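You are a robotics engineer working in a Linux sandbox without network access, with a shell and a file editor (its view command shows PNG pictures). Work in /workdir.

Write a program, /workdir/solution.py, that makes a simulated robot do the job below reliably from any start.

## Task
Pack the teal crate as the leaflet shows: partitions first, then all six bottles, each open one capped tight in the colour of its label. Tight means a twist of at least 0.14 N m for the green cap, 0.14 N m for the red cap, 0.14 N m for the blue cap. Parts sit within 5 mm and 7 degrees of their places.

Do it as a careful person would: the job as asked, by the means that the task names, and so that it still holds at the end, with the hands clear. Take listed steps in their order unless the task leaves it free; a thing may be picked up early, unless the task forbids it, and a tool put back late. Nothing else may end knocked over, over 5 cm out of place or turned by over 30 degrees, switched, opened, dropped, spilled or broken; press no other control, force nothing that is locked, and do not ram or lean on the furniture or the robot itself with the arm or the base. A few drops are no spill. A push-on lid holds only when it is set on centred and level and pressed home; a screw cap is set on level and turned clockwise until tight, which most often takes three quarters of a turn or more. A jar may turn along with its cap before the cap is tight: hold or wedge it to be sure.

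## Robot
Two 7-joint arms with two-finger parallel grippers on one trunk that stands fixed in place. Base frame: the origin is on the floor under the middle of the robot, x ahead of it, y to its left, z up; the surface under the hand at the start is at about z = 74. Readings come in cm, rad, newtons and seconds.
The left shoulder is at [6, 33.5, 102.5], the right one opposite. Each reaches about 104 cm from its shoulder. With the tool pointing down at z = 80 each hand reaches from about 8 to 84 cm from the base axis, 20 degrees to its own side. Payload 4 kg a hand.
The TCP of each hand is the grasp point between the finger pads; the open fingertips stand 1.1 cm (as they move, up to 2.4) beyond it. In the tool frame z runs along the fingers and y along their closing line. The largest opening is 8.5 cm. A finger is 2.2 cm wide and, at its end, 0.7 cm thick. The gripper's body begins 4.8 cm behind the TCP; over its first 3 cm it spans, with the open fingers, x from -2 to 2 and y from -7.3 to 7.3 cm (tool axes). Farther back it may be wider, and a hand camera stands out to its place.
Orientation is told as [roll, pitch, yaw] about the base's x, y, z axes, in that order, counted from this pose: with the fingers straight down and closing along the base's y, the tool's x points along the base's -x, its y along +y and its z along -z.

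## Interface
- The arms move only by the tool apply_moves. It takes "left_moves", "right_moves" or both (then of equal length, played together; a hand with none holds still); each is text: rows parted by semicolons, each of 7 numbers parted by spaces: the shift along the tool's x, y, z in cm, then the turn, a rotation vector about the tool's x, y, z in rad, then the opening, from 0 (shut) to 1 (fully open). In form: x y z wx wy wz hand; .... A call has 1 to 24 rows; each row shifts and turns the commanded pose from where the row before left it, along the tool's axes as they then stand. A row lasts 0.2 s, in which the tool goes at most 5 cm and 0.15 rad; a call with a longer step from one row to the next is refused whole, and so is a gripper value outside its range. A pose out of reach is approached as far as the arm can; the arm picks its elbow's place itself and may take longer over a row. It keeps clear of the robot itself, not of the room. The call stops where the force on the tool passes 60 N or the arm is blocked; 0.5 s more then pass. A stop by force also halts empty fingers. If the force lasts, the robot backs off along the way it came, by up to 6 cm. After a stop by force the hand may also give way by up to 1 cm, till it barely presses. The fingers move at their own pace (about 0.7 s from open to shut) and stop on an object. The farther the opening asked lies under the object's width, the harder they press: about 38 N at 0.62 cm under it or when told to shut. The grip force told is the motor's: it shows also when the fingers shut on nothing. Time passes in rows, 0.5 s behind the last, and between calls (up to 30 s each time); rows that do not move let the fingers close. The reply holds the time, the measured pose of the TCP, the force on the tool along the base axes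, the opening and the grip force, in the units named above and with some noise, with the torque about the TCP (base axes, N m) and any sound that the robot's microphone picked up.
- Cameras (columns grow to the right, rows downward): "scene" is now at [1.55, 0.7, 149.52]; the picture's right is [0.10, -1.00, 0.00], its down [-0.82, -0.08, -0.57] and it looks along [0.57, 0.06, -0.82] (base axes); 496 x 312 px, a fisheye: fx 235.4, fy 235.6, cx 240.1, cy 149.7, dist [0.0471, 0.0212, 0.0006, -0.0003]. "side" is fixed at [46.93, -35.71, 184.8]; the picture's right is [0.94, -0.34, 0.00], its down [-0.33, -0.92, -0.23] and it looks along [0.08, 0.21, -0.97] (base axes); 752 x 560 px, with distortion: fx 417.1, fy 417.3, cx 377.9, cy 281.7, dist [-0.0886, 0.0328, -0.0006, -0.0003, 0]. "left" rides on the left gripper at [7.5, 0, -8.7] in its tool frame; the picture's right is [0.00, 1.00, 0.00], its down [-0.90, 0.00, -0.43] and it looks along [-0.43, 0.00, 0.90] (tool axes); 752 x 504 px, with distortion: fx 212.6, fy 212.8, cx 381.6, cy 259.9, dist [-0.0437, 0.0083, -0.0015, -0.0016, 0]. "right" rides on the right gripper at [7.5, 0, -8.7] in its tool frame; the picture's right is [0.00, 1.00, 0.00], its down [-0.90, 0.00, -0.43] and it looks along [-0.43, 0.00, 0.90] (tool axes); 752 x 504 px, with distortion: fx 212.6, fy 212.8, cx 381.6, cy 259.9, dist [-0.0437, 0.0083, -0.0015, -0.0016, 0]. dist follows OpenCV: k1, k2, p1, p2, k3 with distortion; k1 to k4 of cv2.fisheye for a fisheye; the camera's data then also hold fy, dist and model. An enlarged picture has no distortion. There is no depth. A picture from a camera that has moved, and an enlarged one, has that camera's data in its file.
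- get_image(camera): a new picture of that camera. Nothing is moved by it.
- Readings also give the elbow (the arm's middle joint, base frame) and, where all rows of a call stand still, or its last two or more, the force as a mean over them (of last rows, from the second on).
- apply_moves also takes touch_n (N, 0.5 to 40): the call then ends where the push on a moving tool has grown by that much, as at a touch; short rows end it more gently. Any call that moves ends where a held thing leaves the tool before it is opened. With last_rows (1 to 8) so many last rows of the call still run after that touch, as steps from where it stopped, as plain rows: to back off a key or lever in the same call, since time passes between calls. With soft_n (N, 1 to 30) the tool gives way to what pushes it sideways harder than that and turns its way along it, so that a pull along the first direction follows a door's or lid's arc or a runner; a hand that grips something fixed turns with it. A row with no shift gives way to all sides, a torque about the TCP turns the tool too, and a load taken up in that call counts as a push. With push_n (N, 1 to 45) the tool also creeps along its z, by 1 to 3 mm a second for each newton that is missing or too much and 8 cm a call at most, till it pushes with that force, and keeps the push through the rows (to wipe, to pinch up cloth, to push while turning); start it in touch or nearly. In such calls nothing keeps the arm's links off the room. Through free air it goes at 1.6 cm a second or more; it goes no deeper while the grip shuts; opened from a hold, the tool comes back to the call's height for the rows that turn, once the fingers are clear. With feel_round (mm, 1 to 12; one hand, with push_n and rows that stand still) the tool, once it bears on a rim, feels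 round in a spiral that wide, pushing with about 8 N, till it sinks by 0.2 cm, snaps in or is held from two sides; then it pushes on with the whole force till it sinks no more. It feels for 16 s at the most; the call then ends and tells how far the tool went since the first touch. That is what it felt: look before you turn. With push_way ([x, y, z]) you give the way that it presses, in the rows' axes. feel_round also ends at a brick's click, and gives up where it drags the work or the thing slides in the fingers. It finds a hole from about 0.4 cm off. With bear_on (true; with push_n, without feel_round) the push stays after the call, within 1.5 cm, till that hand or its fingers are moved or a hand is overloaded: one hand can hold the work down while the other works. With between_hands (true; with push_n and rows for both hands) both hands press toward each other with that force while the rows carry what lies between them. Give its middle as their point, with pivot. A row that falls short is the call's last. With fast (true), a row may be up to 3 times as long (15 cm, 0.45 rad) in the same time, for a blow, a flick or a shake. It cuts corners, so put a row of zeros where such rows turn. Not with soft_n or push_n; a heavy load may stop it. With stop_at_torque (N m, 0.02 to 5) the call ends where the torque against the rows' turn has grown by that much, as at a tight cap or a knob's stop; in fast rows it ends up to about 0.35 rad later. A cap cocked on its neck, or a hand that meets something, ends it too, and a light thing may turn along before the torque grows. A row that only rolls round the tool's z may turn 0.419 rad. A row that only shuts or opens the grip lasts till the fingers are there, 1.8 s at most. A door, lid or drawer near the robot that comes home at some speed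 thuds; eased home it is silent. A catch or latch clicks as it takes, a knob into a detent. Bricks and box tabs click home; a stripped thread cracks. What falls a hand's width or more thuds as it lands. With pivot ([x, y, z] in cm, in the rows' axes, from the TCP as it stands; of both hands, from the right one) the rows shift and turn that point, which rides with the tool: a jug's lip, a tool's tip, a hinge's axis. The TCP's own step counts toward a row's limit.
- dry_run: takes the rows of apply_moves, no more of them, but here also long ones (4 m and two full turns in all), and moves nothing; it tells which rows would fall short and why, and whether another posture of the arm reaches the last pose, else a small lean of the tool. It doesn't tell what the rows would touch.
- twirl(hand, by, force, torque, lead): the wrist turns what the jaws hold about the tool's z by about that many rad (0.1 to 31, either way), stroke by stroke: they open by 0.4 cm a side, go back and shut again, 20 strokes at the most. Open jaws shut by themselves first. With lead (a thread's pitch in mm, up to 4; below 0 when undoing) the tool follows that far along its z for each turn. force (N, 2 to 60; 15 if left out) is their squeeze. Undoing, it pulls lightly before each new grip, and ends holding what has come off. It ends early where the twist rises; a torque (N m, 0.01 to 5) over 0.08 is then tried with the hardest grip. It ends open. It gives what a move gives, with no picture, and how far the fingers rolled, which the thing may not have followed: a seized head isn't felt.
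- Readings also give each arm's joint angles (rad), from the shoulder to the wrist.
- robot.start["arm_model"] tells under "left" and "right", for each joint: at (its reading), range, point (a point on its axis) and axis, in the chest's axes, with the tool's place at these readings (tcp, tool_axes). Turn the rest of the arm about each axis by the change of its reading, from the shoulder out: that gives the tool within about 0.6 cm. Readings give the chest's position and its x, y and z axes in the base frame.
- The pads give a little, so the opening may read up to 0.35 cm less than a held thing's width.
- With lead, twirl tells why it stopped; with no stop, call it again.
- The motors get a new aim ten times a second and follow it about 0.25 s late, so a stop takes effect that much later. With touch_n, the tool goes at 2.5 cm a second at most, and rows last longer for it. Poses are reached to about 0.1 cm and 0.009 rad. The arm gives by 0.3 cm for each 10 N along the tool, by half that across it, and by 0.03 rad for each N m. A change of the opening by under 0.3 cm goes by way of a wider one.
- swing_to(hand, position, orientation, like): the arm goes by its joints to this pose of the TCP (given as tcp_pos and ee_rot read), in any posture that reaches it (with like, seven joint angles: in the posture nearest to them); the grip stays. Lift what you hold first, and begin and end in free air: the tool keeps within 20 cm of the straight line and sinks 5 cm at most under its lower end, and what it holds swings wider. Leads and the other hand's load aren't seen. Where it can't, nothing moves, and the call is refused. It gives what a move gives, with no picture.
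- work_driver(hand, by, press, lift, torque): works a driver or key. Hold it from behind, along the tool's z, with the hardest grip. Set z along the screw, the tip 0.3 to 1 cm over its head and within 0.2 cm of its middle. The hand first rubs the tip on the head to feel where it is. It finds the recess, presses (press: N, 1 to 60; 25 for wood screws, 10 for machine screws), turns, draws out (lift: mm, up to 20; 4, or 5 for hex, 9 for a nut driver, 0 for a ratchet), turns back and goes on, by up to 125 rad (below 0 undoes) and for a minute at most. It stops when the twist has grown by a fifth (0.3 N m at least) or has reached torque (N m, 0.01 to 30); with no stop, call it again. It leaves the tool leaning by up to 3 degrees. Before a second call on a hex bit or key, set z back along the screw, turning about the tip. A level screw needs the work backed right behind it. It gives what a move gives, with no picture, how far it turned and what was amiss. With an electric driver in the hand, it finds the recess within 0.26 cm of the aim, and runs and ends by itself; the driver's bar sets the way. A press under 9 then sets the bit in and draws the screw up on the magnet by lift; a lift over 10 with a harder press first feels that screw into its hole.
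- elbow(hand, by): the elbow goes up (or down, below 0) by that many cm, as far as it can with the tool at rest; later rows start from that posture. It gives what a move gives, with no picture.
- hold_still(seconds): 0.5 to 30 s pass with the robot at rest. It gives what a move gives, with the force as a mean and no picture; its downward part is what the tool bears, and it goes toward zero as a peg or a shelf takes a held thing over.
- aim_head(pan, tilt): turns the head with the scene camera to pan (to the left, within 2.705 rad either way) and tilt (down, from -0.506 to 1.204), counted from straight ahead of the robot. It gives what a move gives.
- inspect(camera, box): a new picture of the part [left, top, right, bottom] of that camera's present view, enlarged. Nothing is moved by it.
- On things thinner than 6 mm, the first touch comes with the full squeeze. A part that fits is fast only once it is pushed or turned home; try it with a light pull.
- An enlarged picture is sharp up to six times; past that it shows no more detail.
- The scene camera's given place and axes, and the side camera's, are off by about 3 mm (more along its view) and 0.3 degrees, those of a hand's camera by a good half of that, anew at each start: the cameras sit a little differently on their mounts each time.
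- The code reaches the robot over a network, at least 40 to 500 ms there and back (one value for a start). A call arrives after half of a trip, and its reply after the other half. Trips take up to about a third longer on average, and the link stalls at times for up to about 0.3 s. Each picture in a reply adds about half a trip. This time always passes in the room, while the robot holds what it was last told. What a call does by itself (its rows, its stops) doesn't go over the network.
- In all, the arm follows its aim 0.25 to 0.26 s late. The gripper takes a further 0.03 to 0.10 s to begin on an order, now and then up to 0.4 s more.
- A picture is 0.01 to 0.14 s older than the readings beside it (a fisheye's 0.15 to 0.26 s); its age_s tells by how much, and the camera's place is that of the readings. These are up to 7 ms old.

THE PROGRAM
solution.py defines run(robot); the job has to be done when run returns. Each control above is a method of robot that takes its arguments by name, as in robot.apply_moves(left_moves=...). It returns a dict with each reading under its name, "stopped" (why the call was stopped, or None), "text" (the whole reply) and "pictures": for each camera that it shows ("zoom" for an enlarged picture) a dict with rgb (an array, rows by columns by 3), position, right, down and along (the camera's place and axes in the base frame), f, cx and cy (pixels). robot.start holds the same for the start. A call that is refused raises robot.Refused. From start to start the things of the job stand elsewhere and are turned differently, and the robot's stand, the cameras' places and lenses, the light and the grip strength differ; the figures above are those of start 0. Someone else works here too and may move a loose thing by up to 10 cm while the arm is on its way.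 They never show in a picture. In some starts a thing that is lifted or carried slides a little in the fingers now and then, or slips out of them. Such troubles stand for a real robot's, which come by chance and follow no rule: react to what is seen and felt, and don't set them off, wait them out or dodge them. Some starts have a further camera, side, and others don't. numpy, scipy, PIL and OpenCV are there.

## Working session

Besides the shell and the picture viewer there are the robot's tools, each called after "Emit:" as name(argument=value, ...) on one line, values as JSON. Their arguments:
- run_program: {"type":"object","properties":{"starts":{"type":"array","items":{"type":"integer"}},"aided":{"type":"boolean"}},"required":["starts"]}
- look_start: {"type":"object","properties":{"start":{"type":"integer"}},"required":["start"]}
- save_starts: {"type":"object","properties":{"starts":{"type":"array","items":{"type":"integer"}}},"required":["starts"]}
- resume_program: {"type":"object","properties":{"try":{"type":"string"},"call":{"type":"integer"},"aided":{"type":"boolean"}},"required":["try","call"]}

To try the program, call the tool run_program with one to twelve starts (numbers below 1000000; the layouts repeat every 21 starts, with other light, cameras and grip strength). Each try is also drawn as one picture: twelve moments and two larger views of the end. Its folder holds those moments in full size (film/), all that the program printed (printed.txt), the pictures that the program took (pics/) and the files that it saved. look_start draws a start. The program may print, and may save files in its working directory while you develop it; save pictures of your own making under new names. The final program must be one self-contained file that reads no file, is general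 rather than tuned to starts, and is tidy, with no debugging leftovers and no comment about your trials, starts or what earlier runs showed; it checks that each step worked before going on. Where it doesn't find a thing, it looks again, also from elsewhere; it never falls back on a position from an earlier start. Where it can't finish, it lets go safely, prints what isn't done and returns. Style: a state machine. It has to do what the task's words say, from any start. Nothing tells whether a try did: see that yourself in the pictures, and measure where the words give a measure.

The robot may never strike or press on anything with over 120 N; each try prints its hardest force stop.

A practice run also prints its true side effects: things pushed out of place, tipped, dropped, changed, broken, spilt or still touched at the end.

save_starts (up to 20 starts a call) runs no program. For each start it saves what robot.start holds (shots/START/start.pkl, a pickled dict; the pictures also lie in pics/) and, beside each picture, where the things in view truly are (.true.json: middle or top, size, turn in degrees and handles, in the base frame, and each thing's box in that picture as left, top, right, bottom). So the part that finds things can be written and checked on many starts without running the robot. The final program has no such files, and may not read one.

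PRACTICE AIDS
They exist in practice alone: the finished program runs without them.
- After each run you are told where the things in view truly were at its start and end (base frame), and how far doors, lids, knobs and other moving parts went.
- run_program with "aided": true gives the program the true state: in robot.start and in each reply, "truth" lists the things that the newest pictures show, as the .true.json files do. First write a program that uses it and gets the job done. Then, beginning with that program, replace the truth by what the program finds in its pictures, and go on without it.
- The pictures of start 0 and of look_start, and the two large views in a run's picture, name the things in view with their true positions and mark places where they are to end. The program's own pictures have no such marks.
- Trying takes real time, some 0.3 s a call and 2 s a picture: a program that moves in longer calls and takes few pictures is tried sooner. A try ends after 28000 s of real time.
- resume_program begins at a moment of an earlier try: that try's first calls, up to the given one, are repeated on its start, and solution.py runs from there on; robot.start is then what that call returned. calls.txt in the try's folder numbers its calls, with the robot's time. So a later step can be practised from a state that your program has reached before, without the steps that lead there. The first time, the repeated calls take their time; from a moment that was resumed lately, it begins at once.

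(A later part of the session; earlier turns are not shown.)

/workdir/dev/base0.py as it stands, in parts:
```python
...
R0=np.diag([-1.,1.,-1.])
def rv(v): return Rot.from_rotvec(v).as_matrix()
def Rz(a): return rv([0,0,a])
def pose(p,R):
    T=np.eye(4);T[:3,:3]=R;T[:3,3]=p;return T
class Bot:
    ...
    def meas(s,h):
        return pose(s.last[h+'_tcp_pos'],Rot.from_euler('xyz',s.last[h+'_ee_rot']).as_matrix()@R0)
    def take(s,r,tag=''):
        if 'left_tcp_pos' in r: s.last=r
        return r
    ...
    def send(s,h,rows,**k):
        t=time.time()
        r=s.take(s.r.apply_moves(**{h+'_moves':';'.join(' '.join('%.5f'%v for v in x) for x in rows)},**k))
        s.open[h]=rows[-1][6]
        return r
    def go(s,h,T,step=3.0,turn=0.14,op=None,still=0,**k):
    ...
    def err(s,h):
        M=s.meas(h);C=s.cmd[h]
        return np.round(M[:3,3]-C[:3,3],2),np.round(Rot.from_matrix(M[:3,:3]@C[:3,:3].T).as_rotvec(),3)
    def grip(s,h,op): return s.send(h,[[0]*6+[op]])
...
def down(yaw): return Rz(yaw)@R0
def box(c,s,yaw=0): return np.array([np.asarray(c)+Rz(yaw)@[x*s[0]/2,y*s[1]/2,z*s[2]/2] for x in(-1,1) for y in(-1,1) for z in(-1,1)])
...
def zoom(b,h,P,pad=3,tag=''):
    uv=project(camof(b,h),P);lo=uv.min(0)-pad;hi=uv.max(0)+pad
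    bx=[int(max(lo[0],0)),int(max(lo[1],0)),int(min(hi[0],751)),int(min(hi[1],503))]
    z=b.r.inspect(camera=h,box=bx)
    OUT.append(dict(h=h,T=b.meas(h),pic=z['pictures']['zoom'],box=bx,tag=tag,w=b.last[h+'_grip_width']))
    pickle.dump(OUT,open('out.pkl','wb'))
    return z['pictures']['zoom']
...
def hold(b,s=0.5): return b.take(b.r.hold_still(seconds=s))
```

View /workdir/pics/m.png

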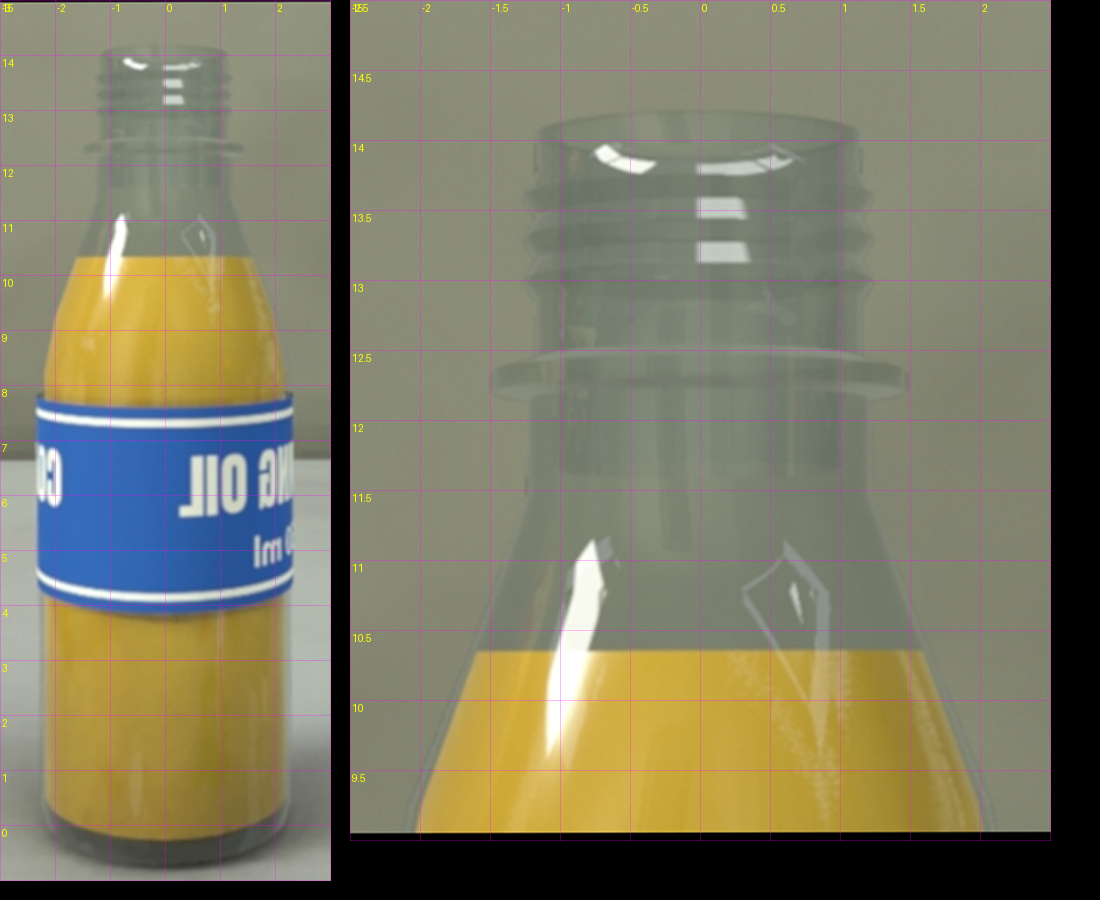

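View /workdir/pics/m2.png

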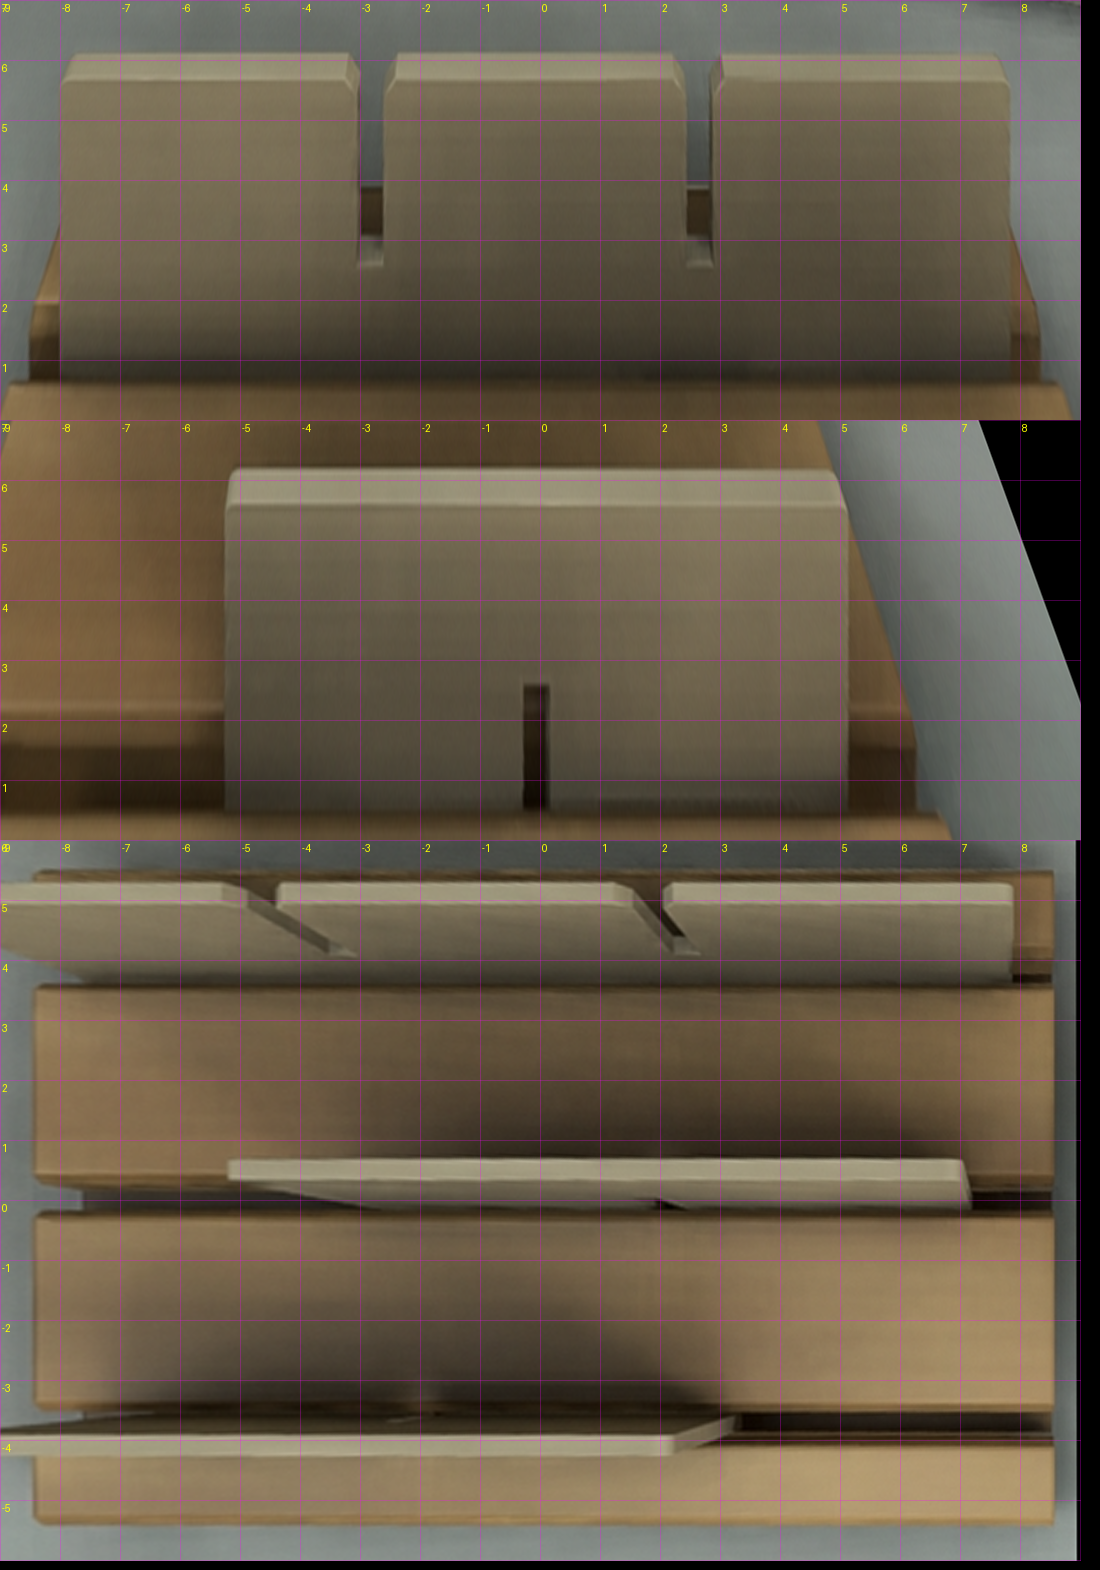

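View /workdir/pics/m3.png

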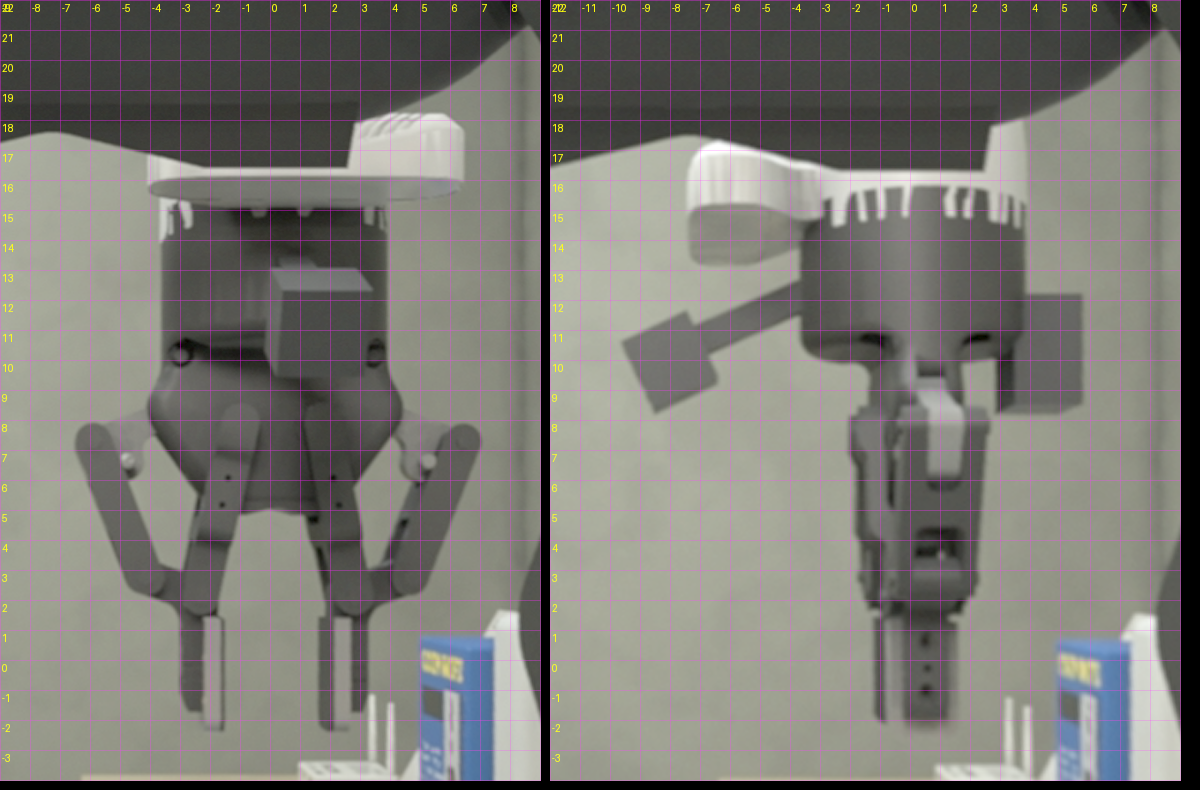

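```bash
cd /workdir/dev; cat base0.py > ../solution.py; cat >> ../solution.py <<'EOF'
def run(robot):
    b=Bot(robot)
    L=[]
    def rec(h,tag):
        L.append(dict(h=h,tag=tag,cmd=b.cmd[h].copy(),T=b.meas(h),q=np.array(b.last[h+'_joint angles']),e=b.last[h+'_elbow']))
        print(h,tag,*b.err(h),b.last[h+'_joint angles'],b.last['time_s'],[ (k,v) for k,v in b.last.items() if 'allow' in k or 'short' in k])
    h='right'
    rec(h,'start')
    rng=np.random.default_rng(1)
    for p,yaw,t in (([55,-40,105],1.0,0),([70,-20,105],2.5,0),([50,-10,104],4.0,0),([45,-50,105],5.0,0),([60,-30,105],3.0,0.3),([80,-35,103],0.3,0.4),([62,-5,102],1.0,0.0),([55,-30,104],1.5,0)):
        Y=np.arctan2(*(b.cmd[h][:3,:3]@R0)[[1,0],0])
        b.go(h,pose(p,Rz(0)@rv([0,-t,0])@down(yaw)),still=0);rec(h,'go')
        hold(b);rec(h,'hold')
    for k in range(3):
        b.send(h,[[0]*6+[1]]);rec(h,'zero')
    for d in (0.05,0.05,0.05,0.05,-0.05,-0.05,-0.05,-0.05,0.2,-0.2):
        T=b.cmd[h].copy();T[0,3]+=d
        b.go(h,T);rec(h,'dx %g'%d)
    for d in (0.003,0.003,0.003,-0.003,-0.003,-0.003):
        T=b.cmd[h].copy();T[:3,:3]=Rz(d)@T[:3,:3]
        b.go(h,T);rec(h,'dyaw %g'%d)
    for k in range(3):
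        T=b.cmd[h].copy();T[2,3]-=2
        b.go(h,T,step=0.5);rec(h,'down')
    r=b.take(robot.swing_to(hand=h,position=[55,-30,104],orientation=[0,0,3.0]));b.cmd[h]=pose([55,-30,104],down(3.0));rec(h,'swing');print(r['text'])
    r=b.take(robot.elbow(hand=h,by=10));rec(h,'elbow');print(r['text'])
    b.send(h,[[0]*6+[1]]);rec(h,'zero')
    pickle.dump(L,open('L.pkl','wb'))
EOF
```

```text
(no output)
```

Emit:
run_program(starts=[0])

```text
start 0: the program ran to its end; ended at 52 s after 41 calls; force stops 0; side effects: none; picture: runs/006_start0/film.png
truly, at the start (base frame, cm): refill crate middle [55.8, -3.1, 77.4], turned 141.0 degrees; long partition middle [75.5, 20.3, 77.6], turned -70.0 degrees; short partition middle [67.7, 19.6, 77.6], turned -70.0 degrees; short partition middle [72.6, 17.1, 77.6], turned -70.0 degrees; ketchup bottle middle [60.2, 41.1, 81.2], turned 128.0 degrees; fish sauce bottle middle [54.9, -24.5, 81.2], turned 137.0 degrees; chilli sauce bottle middle [51.1, 17.9, 81.2], turned -31.0 degrees; vinegar bottle middle [84.9, -32.2, 81.0], turned -37.0 degrees; soy sauce bottle middle [73.0, 2.9, 81.0], turned -70.0 degrees; cooking oil bottle middle [68.8, -50.3, 81.0], turned 22.0 degrees; green cap middle [62.3, -44.9, 74.8], turned -9.0 degrees; red cap middle [49.7, -37.0, 74.8], turned 55.0 degrees; blue cap middle [71.3, -4.7, 74.8], turned -30.0 degrees; partition holder middle [72.0, 19.0, 75.0], turned -70.0 degrees
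truly, at the end (base frame, cm): refill crate middle [55.8, -3.1, 77.4], turned 141.0 degrees; long partition middle [75.5, 20.3, 77.6], turned -70.0 degrees; short partition middle [67.7, 19.6, 77.6], turned -70.0 degrees; short partition middle [72.6, 17.1, 77.6], turned -70.0 degrees; ketchup bottle middle [60.2, 41.1, 81.2], turned 128.0 degrees; fish sauce bottle middle [54.9, -24.5, 81.2], turned 137.0 degrees; chilli sauce bottle middle [51.1, 17.9, 81.2], turned -31.0 degrees; vinegar bottle middle [84.9, -32.2, 81.0], turned -37.0 degrees; soy sauce bottle middle [73.0, 2.9, 81.0], turned -70.0 degrees; cooking oil bottle middle [68.8, -50.3, 81.0], turned 22.0 degrees; green cap middle [62.3, -44.9, 74.8], turned -9.0 degrees; red cap middle [49.7, -37.0, 74.8], turned 55.0 degrees; blue cap middle [71.3, -4.7, 74.8], turned -30.0 degrees; partition holder middle [72.0, 19.0, 75.0], turned -70.0 degrees
f", [3.142, -4.363])]
right down [-14.04   1.55  -3.67] [ 0.252 -0.056  1.665] [-0.838, 0.543, -1.21, 1.759, 0.298, 1.255, -0.408] 44.3 [("right joints allow a turn about the tool's z of", [3.142, -4.363])]
right down [-14.37   1.93  -3.54] [ 0.252 -0.056  1.665] [-0.817, 0.557, -1.187, 1.805, 0.314, 1.197, -0.424] 45.8 [("right joints allow a turn about the tool's z of", [3.142, -4.363])]
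right down [-14.6    2.25  -3.45] [ 0.252 -0.056  1.665] [-0.798, 0.581, -1.173, 1.847, 0.344, 1.141, -0.454] 47.2 [("right joints allow a turn about the tool's z of", [3.142, -4.363])]
right swing [-0.02  0.03 -0.01] [ 0.     0.    -0.002] [-0.318, 0.525, -0.654, 1.285, 0.312, 1.433, -0.456] 49.5 []
time_s: 49.5
left_tcp_pos: [43.68, 14.31, 106.93]
left_ee_rot: [0.0, 0.0, 0.0]
left_ft_force: [-0.1, -0.8, 0.2]
left_torque: [0.04, -0.02, 0.02]
left_grip_width: 8.52
left_gripper_force: 0.0
left_joint angles: [0.08, 0.311, -0.524, 1.457, 0.155, 1.415, 2.534]
left_elbow: [18.61, 32.41, 142.56]
right_tcp_pos: [54.98, -29.97, 103.99]
right_ee_rot: [0.0, 0.0, 2.998]
right_ft_force: [0.4, -0.7, -0.5]
right_torque: [-0.01, -0.02, 0.03]
right_grip_width: 8.51
right_gripper_force: 0.1
right_joint angles: [-0.318, 0.525, -0.654, 1.285, 0.312, 1.433, -0.456]
right_elbow: [25.2, -39.94, 139.1]
chest position: [0.0, 0.01, 102.49]
chest axes: [[1.0, 0.0, 0.0], [0.0, 1.0, 0.0], [0.0, 0.0, 1.0]]
head pan, tilt: [0.099, 0.963]
right elbow [-0.04  0.01 -0.03] [ 0.     0.    -0.002] [-0.257, 0.501, -0.536, 1.29, 0.251, 1.417, -0.405] 50.7 []
time_s: 50.7
left_tcp_pos: [43.69, 14.3, 106.93]
left_ee_rot: [0.0, 0.0, 0.0]
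left_ft_force: [-0.2, 0.6, 0.1]
left_torque: [-0.02, -0.01, 0.01]
left_grip_width: 8.52
left_gripper_force: 0.0
left_joint angles: [0.08, 0.311, -0.524, 1.457, 0.155, 1.415, 2.534]
left_elbow: [18.61, 32.41, 142.56]
right_tcp_pos: [54.96, -29.99, 103.97]
right_ee_rot: [0.0, 0.0, 2.998]
right_ft_force: [0.1, -0.4, 0.2]
right_torque: [-0.01, -0.01, 0.03]
right_grip_width: 8.51
right_gripper_force: 0.0
right_joint angles: [-0.257, 0.501, -0.536, 1.29, 0.251, 1.417, -0.405]
right_elbow: [24.92, -38.79, 139.65]
right hand out of reach, approached as far as the arm can: row 1
chest position: [0.0, 0.01, 102.49]
chest axes: [[1.0, 0.0, 0.0], [0.0, 1.0, 0.0], [0.0, 0.0, 1.0]]
head pan, tilt: [0.099, 0.963]
right zero [-0.04  0.   -0.02] [ 0.     0.    -0.002] [-0.258, 0.501, -0.538, 1.29, 0.251, 1.419, -0.407] 51.6 [("right joints allow a turn about the tool's z of", [2.967, -4.014])]
```

```bash
cd /workdir; cat $(ls -d runs/*|tail -1)/printed.txt | grep -v '^left_\|^chest\|^head'
```

```text
right start [0. 0. 0.] [0. 0. 0.] [-0.623, 0.6, -1.396, 1.417, 0.59, 1.599, 2.423] 0.0 []
right go [-2.06  3.32  0.54] [ 0.    -0.003 -0.244] [-0.667, 1.117, -1.986, 1.314, 1.19, 2.049, 3.06] 2.2 [("right joints allow a turn about the tool's z of", [6.283, 0.0])]
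right hold [-2.06  3.36  0.58] [-0.001 -0.004 -0.246] [-0.667, 1.115, -1.984, 1.314, 1.189, 2.049, 3.058] 3.4 []
right go [-16.94 -16.52   0.59] [ 0.    -0.005 -1.746] [-0.663, 1.115, -1.983, 1.311, 1.19, 2.049, 3.06] 4.2 [("right joints allow a turn about the tool's z of", [6.283, 0.0])]
right hold [-16.94 -16.53   0.6 ] [ 0.003 -0.004 -1.746] [-0.663, 1.114, -1.983, 1.311, 1.19, 2.049, 3.058] 5.3 []
right go [  3.03 -26.31   1.48] [-3.000e-03  3.000e-03  3.047e+00] [-0.66, 1.115, -1.981, 1.314, 1.19, 2.047, 3.061] 6.2 [("right joints allow a turn about the tool's z of", [6.283, 0.0])]
right hold [  3.03 -26.32   1.5 ] [-5.000e-03  1.000e-03  3.046e+00] [-0.66, 1.115, -1.981, 1.314, 1.19, 2.047, 3.061] 7.4 []
right go [ 8.22 14.67  0.48] [-0.013 -0.006  2.072] [-0.637, 1.124, -1.997, 1.319, 1.204, 2.051, 3.06] 8.2 [("right joints allow a turn about the tool's z of", [6.283, 0.0])]
right hold [ 8.21 14.68  0.49] [-0.013 -0.006  2.072] [-0.637, 1.124, -1.997, 1.319, 1.203, 2.051, 3.06] 9.3 []
right go [-31.65  -1.56   0.13] [-0.013 -0.008  2.068] [-1.532, 0.579, -1.92, 1.925, 0.248, 1.445, 1.447] 13.0 [("right joints allow a turn about the tool's z of", [5.236, -2.793])]
right hold [-31.62  -1.58   0.14] [-0.009 -0.011  2.071] [-1.527, 0.583, -1.916, 1.923, 0.248, 1.447, 1.449] 14.1 []
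right go [-56.72  23.26   0.09] [-1.400e-02 -2.000e-03  2.076e+00] [-1.901, 0.093, -2.334, 2.054, -0.351, 1.192, -1.063] 18.8 [("right joints allow a turn about the tool's z of", [1.92, -6.283])]
right hold [-56.73  23.25   0.06] [-0.012 -0.005  2.068] [-1.901, 0.096, -2.335, 2.058, -0.349, 1.187, -1.072] 19.9 []
right go [-46.4  -19.74   0.57] [ 0.248 -0.056  1.664] [-1.969, 0.504, -2.552, 2.232, 0.049, 1.333, -1.122] 21.8 [("right joints allow a turn about the tool's z of", [0.0, -2.269])]
right hold [-46.39 -19.71   0.58] [ 0.249 -0.053  1.665] [-1.967, 0.503, -2.55, 2.231, 0.047, 1.335, -1.122] 22.9 []
right go [-13.73   1.4   -3.51] [ 0.252 -0.056  1.667] [-0.845, 0.522, -1.22, 1.703, 0.274, 1.321, -0.387] 25.7 [("right joints allow a turn about the tool's z of", [3.142, -4.363])]
right hold [-13.78   1.38  -3.49] [ 0.25  -0.058  1.665] [-0.848, 0.518, -1.222, 1.705, 0.274, 1.319, -0.387] 26.8 []
right zero [-13.78   1.38  -3.49] [ 0.25  -0.058  1.665] [-0.848, 0.518, -1.222, 1.705, 0.274, 1.319, -0.387] 27.7 [("right joints allow a turn about the tool's z of", [3.142, -4.363])]
right zero [-13.78   1.38  -3.49] [ 0.25  -0.058  1.665] [-0.848, 0.518, -1.222, 1.705, 0.274, 1.319, -0.387] 28.5 [("right joints allow a turn about the tool's z of", [3.142, -4.363])]
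right zero [-13.78   1.38  -3.49] [ 0.25  -0.058  1.665] [-0.848, 0.518, -1.222, 1.705, 0.274, 1.319, -0.387] 29.4 [("right joints allow a turn about the tool's z of", [3.142, -4.363])]
right dx 0.05 [-13.83   1.39  -3.49] [ 0.25  -0.058  1.665] [-0.848, 0.518, -1.222, 1.705, 0.274, 1.319, -0.387] 30.2 [("right joints allow a turn about the tool's z of", [3.142, -4.363])]
right dx 0.05 [-13.88   1.38  -3.49] [ 0.25  -0.058  1.665] [-0.848, 0.518, -1.222, 1.705, 0.274, 1.319, -0.387] 31.1 [("right joints allow a turn about the tool's z of", [3.142, -4.363])]
right dx 0.05 [-13.95   1.42  -3.61] [ 0.252 -0.056  1.665] [-0.846, 0.52, -1.22, 1.707, 0.274, 1.316, -0.389] 31.9 [("right joints allow a turn about the tool's z of", [3.142, -4.363])]
right dx 0.05 [-13.87   1.39  -3.48] [ 0.25  -0.058  1.665] [-0.845, 0.52, -1.218, 1.702, 0.274, 1.319, -0.389] 32.7 [("right joints allow a turn about the tool's z of", [3.142, -4.363])]
right dx -0.05 [-13.96   1.4   -3.5 ] [ 0.25  -0.058  1.665] [-0.848, 0.518, -1.22, 1.705, 0.274, 1.318, -0.387] 33.6 [("right joints allow a turn about the tool's z of", [3.142, -4.363])]
right dx -0.05 [-13.9    1.27  -3.49] [ 0.25  -0.058  1.665] [-0.85, 0.518, -1.22, 1.705, 0.274, 1.319, -0.386] 34.4 [("right joints allow a turn about the tool's z of", [3.142, -4.363])]
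right dx -0.05 [-13.82   1.29  -3.59] [ 0.252 -0.056  1.665] [-0.848, 0.52, -1.218, 1.707, 0.274, 1.316, -0.386] 35.3 [("right joints allow a turn about the tool's z of", [3.142, -4.363])]
right dx -0.05 [-13.76   1.19  -3.6 ] [ 0.25  -0.058  1.665] [-0.852, 0.52, -1.218, 1.707, 0.274, 1.318, -0.384] 36.1 [("right joints allow a turn about the tool's z of", [3.142, -4.363])]
right dx 0.2 [-14.05   1.34  -3.59] [ 0.252 -0.056  1.665] [-0.853, 0.527, -1.234, 1.709, 0.283, 1.318, -0.396] 37.0 [("right joints allow a turn about the tool's z of", [3.142, -4.363])]
right dx -0.2 [-13.8    1.12  -3.58] [ 0.252 -0.056  1.665] [-0.859, 0.527, -1.234, 1.709, 0.284, 1.319, -0.393] 37.8 [("right joints allow a turn about the tool's z of", [3.142, -4.363])]
right dyaw 0.003 [-13.8    1.13  -3.58] [ 0.252 -0.056  1.662] [-0.859, 0.527, -1.234, 1.709, 0.284, 1.319, -0.393] 38.7 [("right joints allow a turn about the tool's z of", [3.142, -4.363])]
right dyaw 0.003 [-13.8    1.14  -3.58] [ 0.251 -0.056  1.668] [-0.857, 0.531, -1.236, 1.707, 0.286, 1.323, -0.387] 39.5 [("right joints allow a turn about the tool's z of", [3.142, -4.363])]
right dyaw 0.003 [-13.8    1.13  -3.58] [ 0.252 -0.055  1.665] [-0.857, 0.531, -1.234, 1.707, 0.286, 1.323, -0.387] 40.4 [("right joints allow a turn about the tool's z of", [3.142, -4.363])]
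right dyaw -0.003 [-13.8    1.13  -3.58] [ 0.252 -0.055  1.668] [-0.857, 0.531, -1.234, 1.707, 0.286, 1.323, -0.387] 41.2 [("right joints allow a turn about the tool's z of", [3.142, -4.363])]
right dyaw -0.003 [-13.8    1.13  -3.58] [ 0.252 -0.055  1.671] [-0.857, 0.531, -1.234, 1.707, 0.286, 1.323, -0.387] 42.0 [("right joints allow a turn about the tool's z of", [3.142, -4.363])]
right dyaw -0.003 [-13.93   1.14  -3.61] [ 0.25  -0.058  1.665] [-0.862, 0.525, -1.236, 1.712, 0.283, 1.318, -0.391] 42.9 [("right joints allow a turn about the tool's z of", [3.142, -4.363])]
right down [-14.04   1.55  -3.67] [ 0.252 -0.056  1.665] [-0.838, 0.543, -1.21, 1.759, 0.298, 1.255, -0.408] 44.3 [("right joints allow a turn about the tool's z of", [3.142, -4.363])]
right down [-14.37   1.93  -3.54] [ 0.252 -0.056  1.665] [-0.817, 0.557, -1.187, 1.805, 0.314, 1.197, -0.424] 45.8 [("right joints allow a turn about the tool's z of", [3.142, -4.363])]
right down [-14.6    2.25  -3.45] [ 0.252 -0.056  1.665] [-0.798, 0.581, -1.173, 1.847, 0.344, 1.141, -0.454] 47.2 [("right joints allow a turn about the tool's z of", [3.142, -4.363])]
right swing [-0.02  0.03 -0.01] [ 0.     0.    -0.002] [-0.318, 0.525, -0.654, 1.285, 0.312, 1.433, -0.456] 49.5 []
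time_s: 49.5
right_tcp_pos: [54.98, -29.97, 103.99]
right_ee_rot: [0.0, 0.0, 2.998]
right_ft_force: [0.4, -0.7, -0.5]
right_torque: [-0.01, -0.02, 0.03]
right_grip_width: 8.51
right_gripper_force: 0.1
right_joint angles: [-0.318, 0.525, -0.654, 1.285, 0.312, 1.433, -0.456]
right_elbow: [25.2, -39.94, 139.1]
right elbow [-0.04  0.01 -0.03] [ 0.     0.    -0.002] [-0.257, 0.501, -0.536, 1.29, 0.251, 1.417, -0.405] 50.7 []
time_s: 50.7
right_tcp_pos: [54.96, -29.99, 103.97]
right_ee_rot: [0.0, 0.0, 2.998]
right_ft_force: [0.1, -0.4, 0.2]
right_torque: [-0.01, -0.01, 0.03]
right_grip_width: 8.51
right_gripper_force: 0.0
right_joint angles: [-0.257, 0.501, -0.536, 1.29, 0.251, 1.417, -0.405]
right_elbow: [24.92, -38.79, 139.65]
right hand out of reach, approached as far as the arm can: row 1
right zero [-0.04  0.   -0.02] [ 0.     0.    -0.002] [-0.258, 0.501, -0.538, 1.29, 0.251, 1.419, -0.407] 51.6 [("right joints allow a turn about the tool's z of", [2.967, -4.014])]
```

```bash
cd /workdir/dev; cat > kin_test.py <<'EOF'
from base0 import *
st=pickle.load(open('../shots/0/start.pkl','rb'))
def skew(a): return np.array([[0,-a[2],a[1]],[a[2],0,-a[0]],[-a[1],a[0],0]])
class Kin:
    def __init__(s,m,chest):
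        s.at=np.array(m['at']);s.pt=np.array(m['point'])+chest;s.ax=np.array(m['axis']);s.ax/=np.linalg.norm(s.ax,axis=1)[:,None]
        s.tcp=np.array(m['tcp'])+chest;s.R=np.array(m['tool_axes']).T;s.K=[skew(a) for a in s.ax];s.K2=[k@k for k in s.K]
    def fk(s,q):
        R=np.eye(3);t=np.zeros(3);P=[];A=[]
        for i in range(7):
            P.append(R@s.pt[i]+t);A.append(R@s.ax[i]);d=q[i]-s.at[i]
            r=np.eye(3)+np.sin(d)*s.K[i]+(1-np.cos(d))*s.K2[i]
            t=t+R@(s.pt[i]-r@s.pt[i]);R=R@r
        return pose(R@s.tcp+t,R@s.R),np.array(P),np.array(A)
    def step(s,q,T,n=5):
        for _ in range(n):
            M,P,A=s.fk(q)
            J=np.vstack([np.cross(A,M[:3,3]-P).T/100,A.T]);e=np.r_[(T[:3,3]-M[:3,3])/100,Rot.from_matrix(T[:3,:3]@M[:3,:3].T).as_rotvec()]
            q=q+J.T@np.linalg.solve(J@J.T+1e-5*np.eye(6),e)
        return q
K={h:Kin(st['arm_model'][h],np.array(st['chest position'])) for h in('left','right')}
if __name__=='__main__':
    k=K['left'];q=np.array(st['left_joint angles']);A=k.fk(q)[0]
    real=[[0.468, 0.92, -0.44, 0.677, 0.346, 1.593, 2.403],[0.469, 0.827, -0.286, 0.838, 0.211, 1.499, 1.567],[0.471, 0.949, -0.562, 0.653, 0.449, 1.609, 3.026],[0.518, 0.759, -0.157, 0.949, 0.11, 1.44, 0.922],[0.635, 0.712, 0.028, 1.03, -0.019, 1.401, 0.075],[0.639, 0.988, 0.033, 0.599, -0.03, 1.559, 0.065],[0.602, 0.833, -0.258, 0.951, 0.195, 1.377, 1.44]]
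    for (yaw,z,back),r in zip(((0,98,3),(0.89,98,3),(-0.68,98,3),(1.57,98,3),(2.46,98,3),(2.46,94,-5),(0.89,94,-5)),real):
        T=pose([55.8+back*np.cos(yaw),-3.1+back*np.sin(yaw),z],down(yaw));w=Rot.from_matrix(T[:3,:3]@A[:3,:3].T).as_rotvec()
        for f in np.linspace(0,1,15)[1:]: q=k.step(q,pose(A[:3,3]*(1-f)+T[:3,3]*f,rv(w*f)@A[:3,:3]),2)
        print(np.round(q-r,3),np.round(k.fk(np.array(r))[0][:3,3]-T[:3,3],2));A=T;q=np.array(r)
    for h in K:
        M,P,A=K[h].fk(np.zeros(7));print(np.round(P,2),np.round(A,3),np.round(M,3))
    L=pickle.load(open('../runs/006_start0/L.pkl','rb'))
    for l in L[::4]:
        M=K['right'].fk(l['q'])[0];print(np.round(M[:3,3]-l['T'][:3,3],2),np.round(Rot.from_matrix(M[:3,:3]@l['T'][:3,:3].T).as_rotvec(),3))
EOF
python3 kin_test.py
```

```text
[ 0.001 -0.001  0.007  0.005 -0.006 -0.006  0.002] [-0.    0.02  0.13]
[ 0.001  0.001 -0.001 -0.    -0.001 -0.     0.002] [0.06 0.11 0.03]
[ 0.006  0.006  0.005 -0.016 -0.002  0.014 -0.002] [0.02 0.03 0.01]
[-0.    -0.001  0.001  0.006 -0.002 -0.004  0.003] [ 0.08 -0.02  0.12]
[ 0.003  0.001  0.007 -0.001 -0.004 -0.001 -0.001] [-0.05  0.03  0.02]
[ 0.001 -0.003  0.005  0.012 -0.001 -0.013 -0.001] [-0.12 -0.08  0.16]
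[-0.009  0.003 -0.019 -0.001  0.013  0.002 -0.01 ] [-0.02 -0.04  0.05]
[[  6.    33.01  89.65]
 [  6.    33.55 102.49]
 [  6.    34.18 123.52]
 [  6.    33.55 144.57]
 [  6.01  32.91 165.42]
 [  6.    32.9  176.01]
 [  6.    32.87 192.75]] [[ 0.  0. -1.]
 [ 0.  1.  0.]
 [-0. -0.  1.]
 [ 0.  1. -0.]
 [-0. -0.  1.]
 [-0.  1.  0.]
 [-0. -0.  1.]] [[ -1.     -0.     -0.      6.001]
 [  0.     -1.     -0.     32.872]
 [ -0.     -0.      1.    206.96 ]
 [  0.      0.      0.      1.   ]]
[[  6.   -32.99  89.65]
 [  6.   -33.53 102.49]
 [  6.   -34.16 123.52]
 [  6.   -33.53 144.57]
 [  6.01 -32.89 165.42]
 [  6.01 -32.88 176.01]
 [  6.01 -32.86 192.76]] [[ 0.  0.  1.]
 [-0.  1.  0.]
 [-0.  0. -1.]
 [-0.  1. -0.]
 [-0.  0. -1.]
 [-0.  1.  0.]
 [-0.  0. -1.]] [[ -1.      0.      0.      6.009]
 [ -0.     -1.     -0.    -32.862]
 [  0.     -0.      1.    206.957]
 [  0.      0.      0.      1.   ]]
[-0.01 -0.01  0.02] [ 0.001 -0.001 -0.   ]
[-0.04  0.02  0.04] [-0.001  0.001  0.001]
[-0.    0.04  0.02] [ 0.002 -0.     0.   ]
[ 0.   -0.04  0.  ] [-0.001 -0.001 -0.002]
[0.   0.03 0.05] [-0.001 -0.001  0.002]
[0.   0.02 0.05] [-0.001 -0.001  0.002]
[ 0.07 -0.04  0.03] [-0.001 -0.001 -0.   ]
[ 0.01  0.06 -0.  ] [ 0.001 -0.001  0.002]
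[-0.05 -0.01 -0.06] [ 0.001  0.002 -0.001]
[-0.02  0.05  0.01] [ 0.002 -0.    -0.   ]
[-0.02  0.02 -0.05] [-0.     0.001  0.001]
```

```bash
cd /workdir/dev; cat >> base0.py <<'EOF'
def swing(b,h,p,yaw,t=0):
    R=rv([0,-t,0])@down(yaw)
    r=b.take(b.r.swing_to(hand=h,position=list(map(float,p)),orientation=list(map(float,Rot.from_matrix(R@R0).as_euler('xyz')))));b.cmd[h]=pose(p,R);return r
def st(b,h,tag=''):
    l=b.last
    print(tag,'t',l['time_s'],l[h+'_tcp_pos'],l[h+'_ee_rot'],'F',l.get(h+'_mean force',l[h+'_ft_force']),'M',l[h+'_torque'],'w',l[h+'_grip_width'],l[h+'_gripper_force'],'q7',l[h+'_joint angles'][6],l['stopped'],[x for x in l['text'].split('\n') if not x.startswith(('left_','right_','chest','head','time_s')) and 'allow' not in x])
def tru(b,name,r=None):
    return [t for t in (r or b.r.start)['truth'] if t['name'].startswith(name)]
def shift(b,h,d,**k):
    T=b.cmd[h].copy();T[:3,3]+=d;return b.go(h,T,**k)
EOF
cat base0.py > ../solution.py; cat >> ../solution.py <<'EOF'
def run(robot):
    b=Bot(robot);h='right'
    swing(b,'left',[40,45,108],0)
    v=np.array(tru(b,'vinegar')[0]['centre']);c=np.array(tru(b,'refill')[0]['centre']);g=np.array(tru(b,'green')[0]['centre'])
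    swing(b,h,[v[0],v[1],100],-1.57);st(b,h)
    b.go(h,pose([v[0],v[1],74+12.65+2.4],down(-1.57)),op=0.5,step=2);st(b,h)
    b.grip(h,0);st(b,h,'above ring')
    b.grip(h,0.5)
    shift(b,h,[0,0,-0.9]);b.grip(h,0);st(b,h,'over ring')
    b.grip(h,0.5)
    shift(b,h,[0,0,0.9]);b.grip(h,0);hold(b,1);st(b,h,'above ring')
    zoom(b,h,box([v[0],v[1],81],[5,5,14]),tag='held')
    shift(b,h,[0,0,16],step=2);hold(b,1);st(b,h,'lifted')
    zoom(b,h,box([v[0],v[1],97],[5,5,14]),tag='held')
    b.go(h,pose([c[0],c[1],105],down(-1.57)),step=2);hold(b);st(b,h,'moved')
    zoom(b,h,box([c[0],c[1],97],[5,5,14]),tag='held')
    shift(b,h,[0,0,-14],step=2)
    shift(b,h,[0,0,-3],step=0.2,touch_n=2);st(b,h,'down')
    b.grip(h,0.5);shift(b,h,[0,0,10]);st(b,h)
    b.go(h,pose([g[0],g[1],100],down(-1.57)))
    b.go(h,pose([g[0],g[1],74+0.3+2.36],down(-1.57)),op=0.55,step=2);st(b,h)
    b.grip(h,0);st(b,h,'cap')
    shift(b,h,[0,0,20]);hold(b);st(b,h)
    zoom(b,h,box([g[0],g[1],94.8],[4,4,3]),tag='cap')
    b.go(h,pose([c[0],c[1],96],down(0.3)));
    b.go(h,pose([c[0],c[1],91.5],down(0.3)),step=1);hold(b);st(b,h)
    zoom(b,h,box([c[0],c[1],87],[4,4,6]),tag='cap')
    shift(b,h,[0,0,-3],step=0.15,touch_n=3);hold(b);st(b,h,'touch')
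    zoom(b,h,box([c[0],c[1],83],[5,5,14]),tag='cap')
    for k in range(12):
        r=b.send(h,[[0,0,0,0,0,0.1,0]]*4,push_n=5,stop_at_torque=0.15);st(b,h,'turn')
        if r['stopped']: break
    zoom(b,h,box([c[0],c[1],83],[5,5,14]),tag='cap')
    print(tru(b,'vinegar',robot.get_image(camera=h)))
EOF
```

```text
(no output)
```

Emit:
run_program(starts=[7], aided=true)

```text
start 7: the program ran to its end; ended at 68 s after 49 calls; force stops 0; side effects: refill vinegar cap is still touched; picture: runs/007_start7/film.png
truly, at the start (base frame, cm): refill crate middle [55.3, 3.1, 77.4], turned -167.0 degrees; long partition middle [80.6, 29.7, 77.6], turned -87.0 degrees; short partition middle [72.9, 31.3, 77.6], turned -87.0 degrees; short partition middle [76.9, 27.5, 77.6], turned -87.0 degrees; ketchup bottle middle [60.0, 24.9, 81.2], turned -141.0 degrees; fish sauce bottle middle [64.9, -15.2, 81.2], turned -52.0 degrees; chilli sauce bottle middle [50.6, 34.8, 81.2], turned 65.0 degrees; vinegar bottle middle [64.3, -27.6, 81.0], turned 176.0 degrees; soy sauce bottle middle [78.2, -27.7, 81.0], turned 134.0 degrees; cooking oil bottle middle [75.0, -17.7, 81.0], turned 78.0 degrees; green cap middle [54.0, -15.7, 74.8], turned 15.0 degrees; red cap middle [47.7, -28.3, 74.8], turned 92.0 degrees; blue cap middle [72.9, -43.7, 74.8], turned 169.0 degrees; partition holder middle [76.8, 29.5, 75.0], turned -87.0 degrees
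truly, at the end (base frame, cm): refill crate middle [55.3, 3.1, 77.4], turned -167.0 degrees; long partition middle [80.6, 29.7, 77.6], turned -87.0 degrees; short partition middle [72.9, 31.3, 77.6], turned -87.0 degrees; short partition middle [76.9, 27.5, 77.6], turned -87.0 degrees; ketchup bottle middle [60.0, 24.9, 81.2], turned -141.0 degrees; fish sauce bottle middle [64.9, -15.2, 81.2], turned -52.0 degrees; chilli sauce bottle middle [50.6, 34.8, 81.2], turned 65.0 degrees; vinegar bottle middle [55.3, 3.3, 81.5], turned 131.0 degrees; soy sauce bottle middle [78.2, -27.7, 81.0], turned 134.0 degrees; cooking oil bottle middle [75.0, -17.7, 81.0], turned 78.0 degrees; green cap middle [55.4, 3.3, 88.3], turned -153.0 degrees; red cap middle [47.7, -28.3, 74.8], turned 92.0 degrees; blue cap middle [72.9, -43.7, 74.8], turned 169.0 degrees; partition holder middle [76.8, 29.5, 75.0], turned -87.0 degrees; leaflet middle [95.6, -6.0, 87.3], turned -95.0 degrees
0.8] M [0.02, -0.03, 0.0] w 4.3 0.0 q7 0.991 None []
 t 37.7 [53.99, -15.58, 76.65] [0.0, -0.002, -1.567] F [0.2, -1.0, 0.7] M [-0.02, 0.0, 0.03] w 4.65 0.1 q7 1.321 None []
cap t 38.8 [53.98, -15.58, 76.68] [0.0, -0.002, -1.567] F [-0.08, -0.32, -0.11] M [0.0, -0.01, 0.0] w 3.11 34.8 q7 1.321 None []
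 t 42.0 [53.97, -15.6, 96.7] [0.0, -0.002, -1.567] F [-0.05, -0.25, 0.16] M [0.0, -0.01, 0.0] w 3.11 35.2 q7 1.297 None []
 t 48.1 [55.36, 3.18, 91.57] [-0.003, 0.002, 0.293] F [-0.11, -0.09, 0.03] M [0.01, 0.02, 0.0] w 3.11 34.3 q7 2.677 None []
STOP stopped in row 10 (right hand): the force on the tool changed by as much as was asked; the commanded pose now lies on the row's line, as far along as the tool got
touch t 51.8 [55.34, 3.17, 90.38] [-0.003, 0.002, 0.293] F [-0.27, 0.06, 0.08] M [-0.01, -0.02, 0.02] w 3.11 34.7 q7 2.674 None []
turn t 53.2 [55.36, 3.25, 90.34] [0.0, -0.007, -0.105] F [0.6, 0.0, 4.6] M [-0.02, 0.05, 0.01] w 3.11 35.2 q7 2.311 None []
turn t 54.6 [55.44, 3.21, 90.31] [0.0, -0.002, -0.504] F [0.1, 0.2, 3.3] M [-0.05, -0.09, 0.04] w 3.11 34.3 q7 1.953 None []
turn t 56.0 [55.44, 3.22, 90.3] [0.003, -0.004, -0.9] F [-0.2, 0.2, 3.8] M [-0.06, 0.01, 0.03] w 3.11 34.7 q7 1.592 None []
turn t 57.3 [55.45, 3.21, 90.28] [0.005, -0.004, -1.299] F [0.4, -0.2, 4.0] M [-0.02, 0.05, 0.03] w 3.11 35.0 q7 1.232 None []
turn t 58.7 [55.49, 3.17, 90.27] [0.003, 0.0, -1.702] F [0.9, -0.4, 5.2] M [-0.1, 0.12, 0.01] w 3.11 34.6 q7 0.869 None []
turn t 60.1 [55.42, 3.19, 90.29] [0.007, -0.003, -2.099] F [-0.7, -1.7, 4.5] M [-0.18, 0.06, 0.0] w 3.11 34.8 q7 0.506 None []
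turn t 61.4 [55.41, 3.19, 90.27] [0.01, -0.002, -2.499] F [0.0, -1.9, 5.3] M [-0.1, 0.07, 0.03] w 3.11 34.4 q7 0.143 None []
turn t 62.8 [55.37, 3.15, 90.25] [0.007, 0.002, -2.901] F [-1.0, -1.2, 5.3] M [-0.07, 0.12, 0.01] w 3.11 34.5 q7 -0.218 None []
turn t 64.2 [55.35, 3.19, 90.21] [-0.002, 0.0, 2.985] F [-1.1, -0.2, 4.7] M [0.01, 0.06, -0.01] w 3.11 35.1 q7 -0.576 None []
turn t 65.5 [55.36, 3.21, 90.19] [-0.002, 0.004, 2.581] F [0.4, -0.6, 5.2] M [-0.01, 0.07, 0.04] w 3.11 35.0 q7 -0.944 None []
turn t 66.9 [55.38, 3.15, 90.17] [-0.002, -0.002, 2.18] F [-0.6, -0.7, 4.9] M [-0.01, 0.07, 0.02] w 3.11 35.0 q7 -1.307 None []
turn t 68.2 [55.38, 3.19, 90.16] [-0.002, -0.002, 1.782] F [-1.9, -0.3, 5.6] M [-0.03, 0.11, -0.01] w 3.11 35.0 q7 -1.674 None []
[{'name': 'vinegar bottle', 'centre': [55.3, 3.3, 81.5], 'size': [4.6, 4.6, 14.0], 'yaw': 131.0, 'tilt': 0, 'foot_top_z': [74.5, 88.5]}]
```

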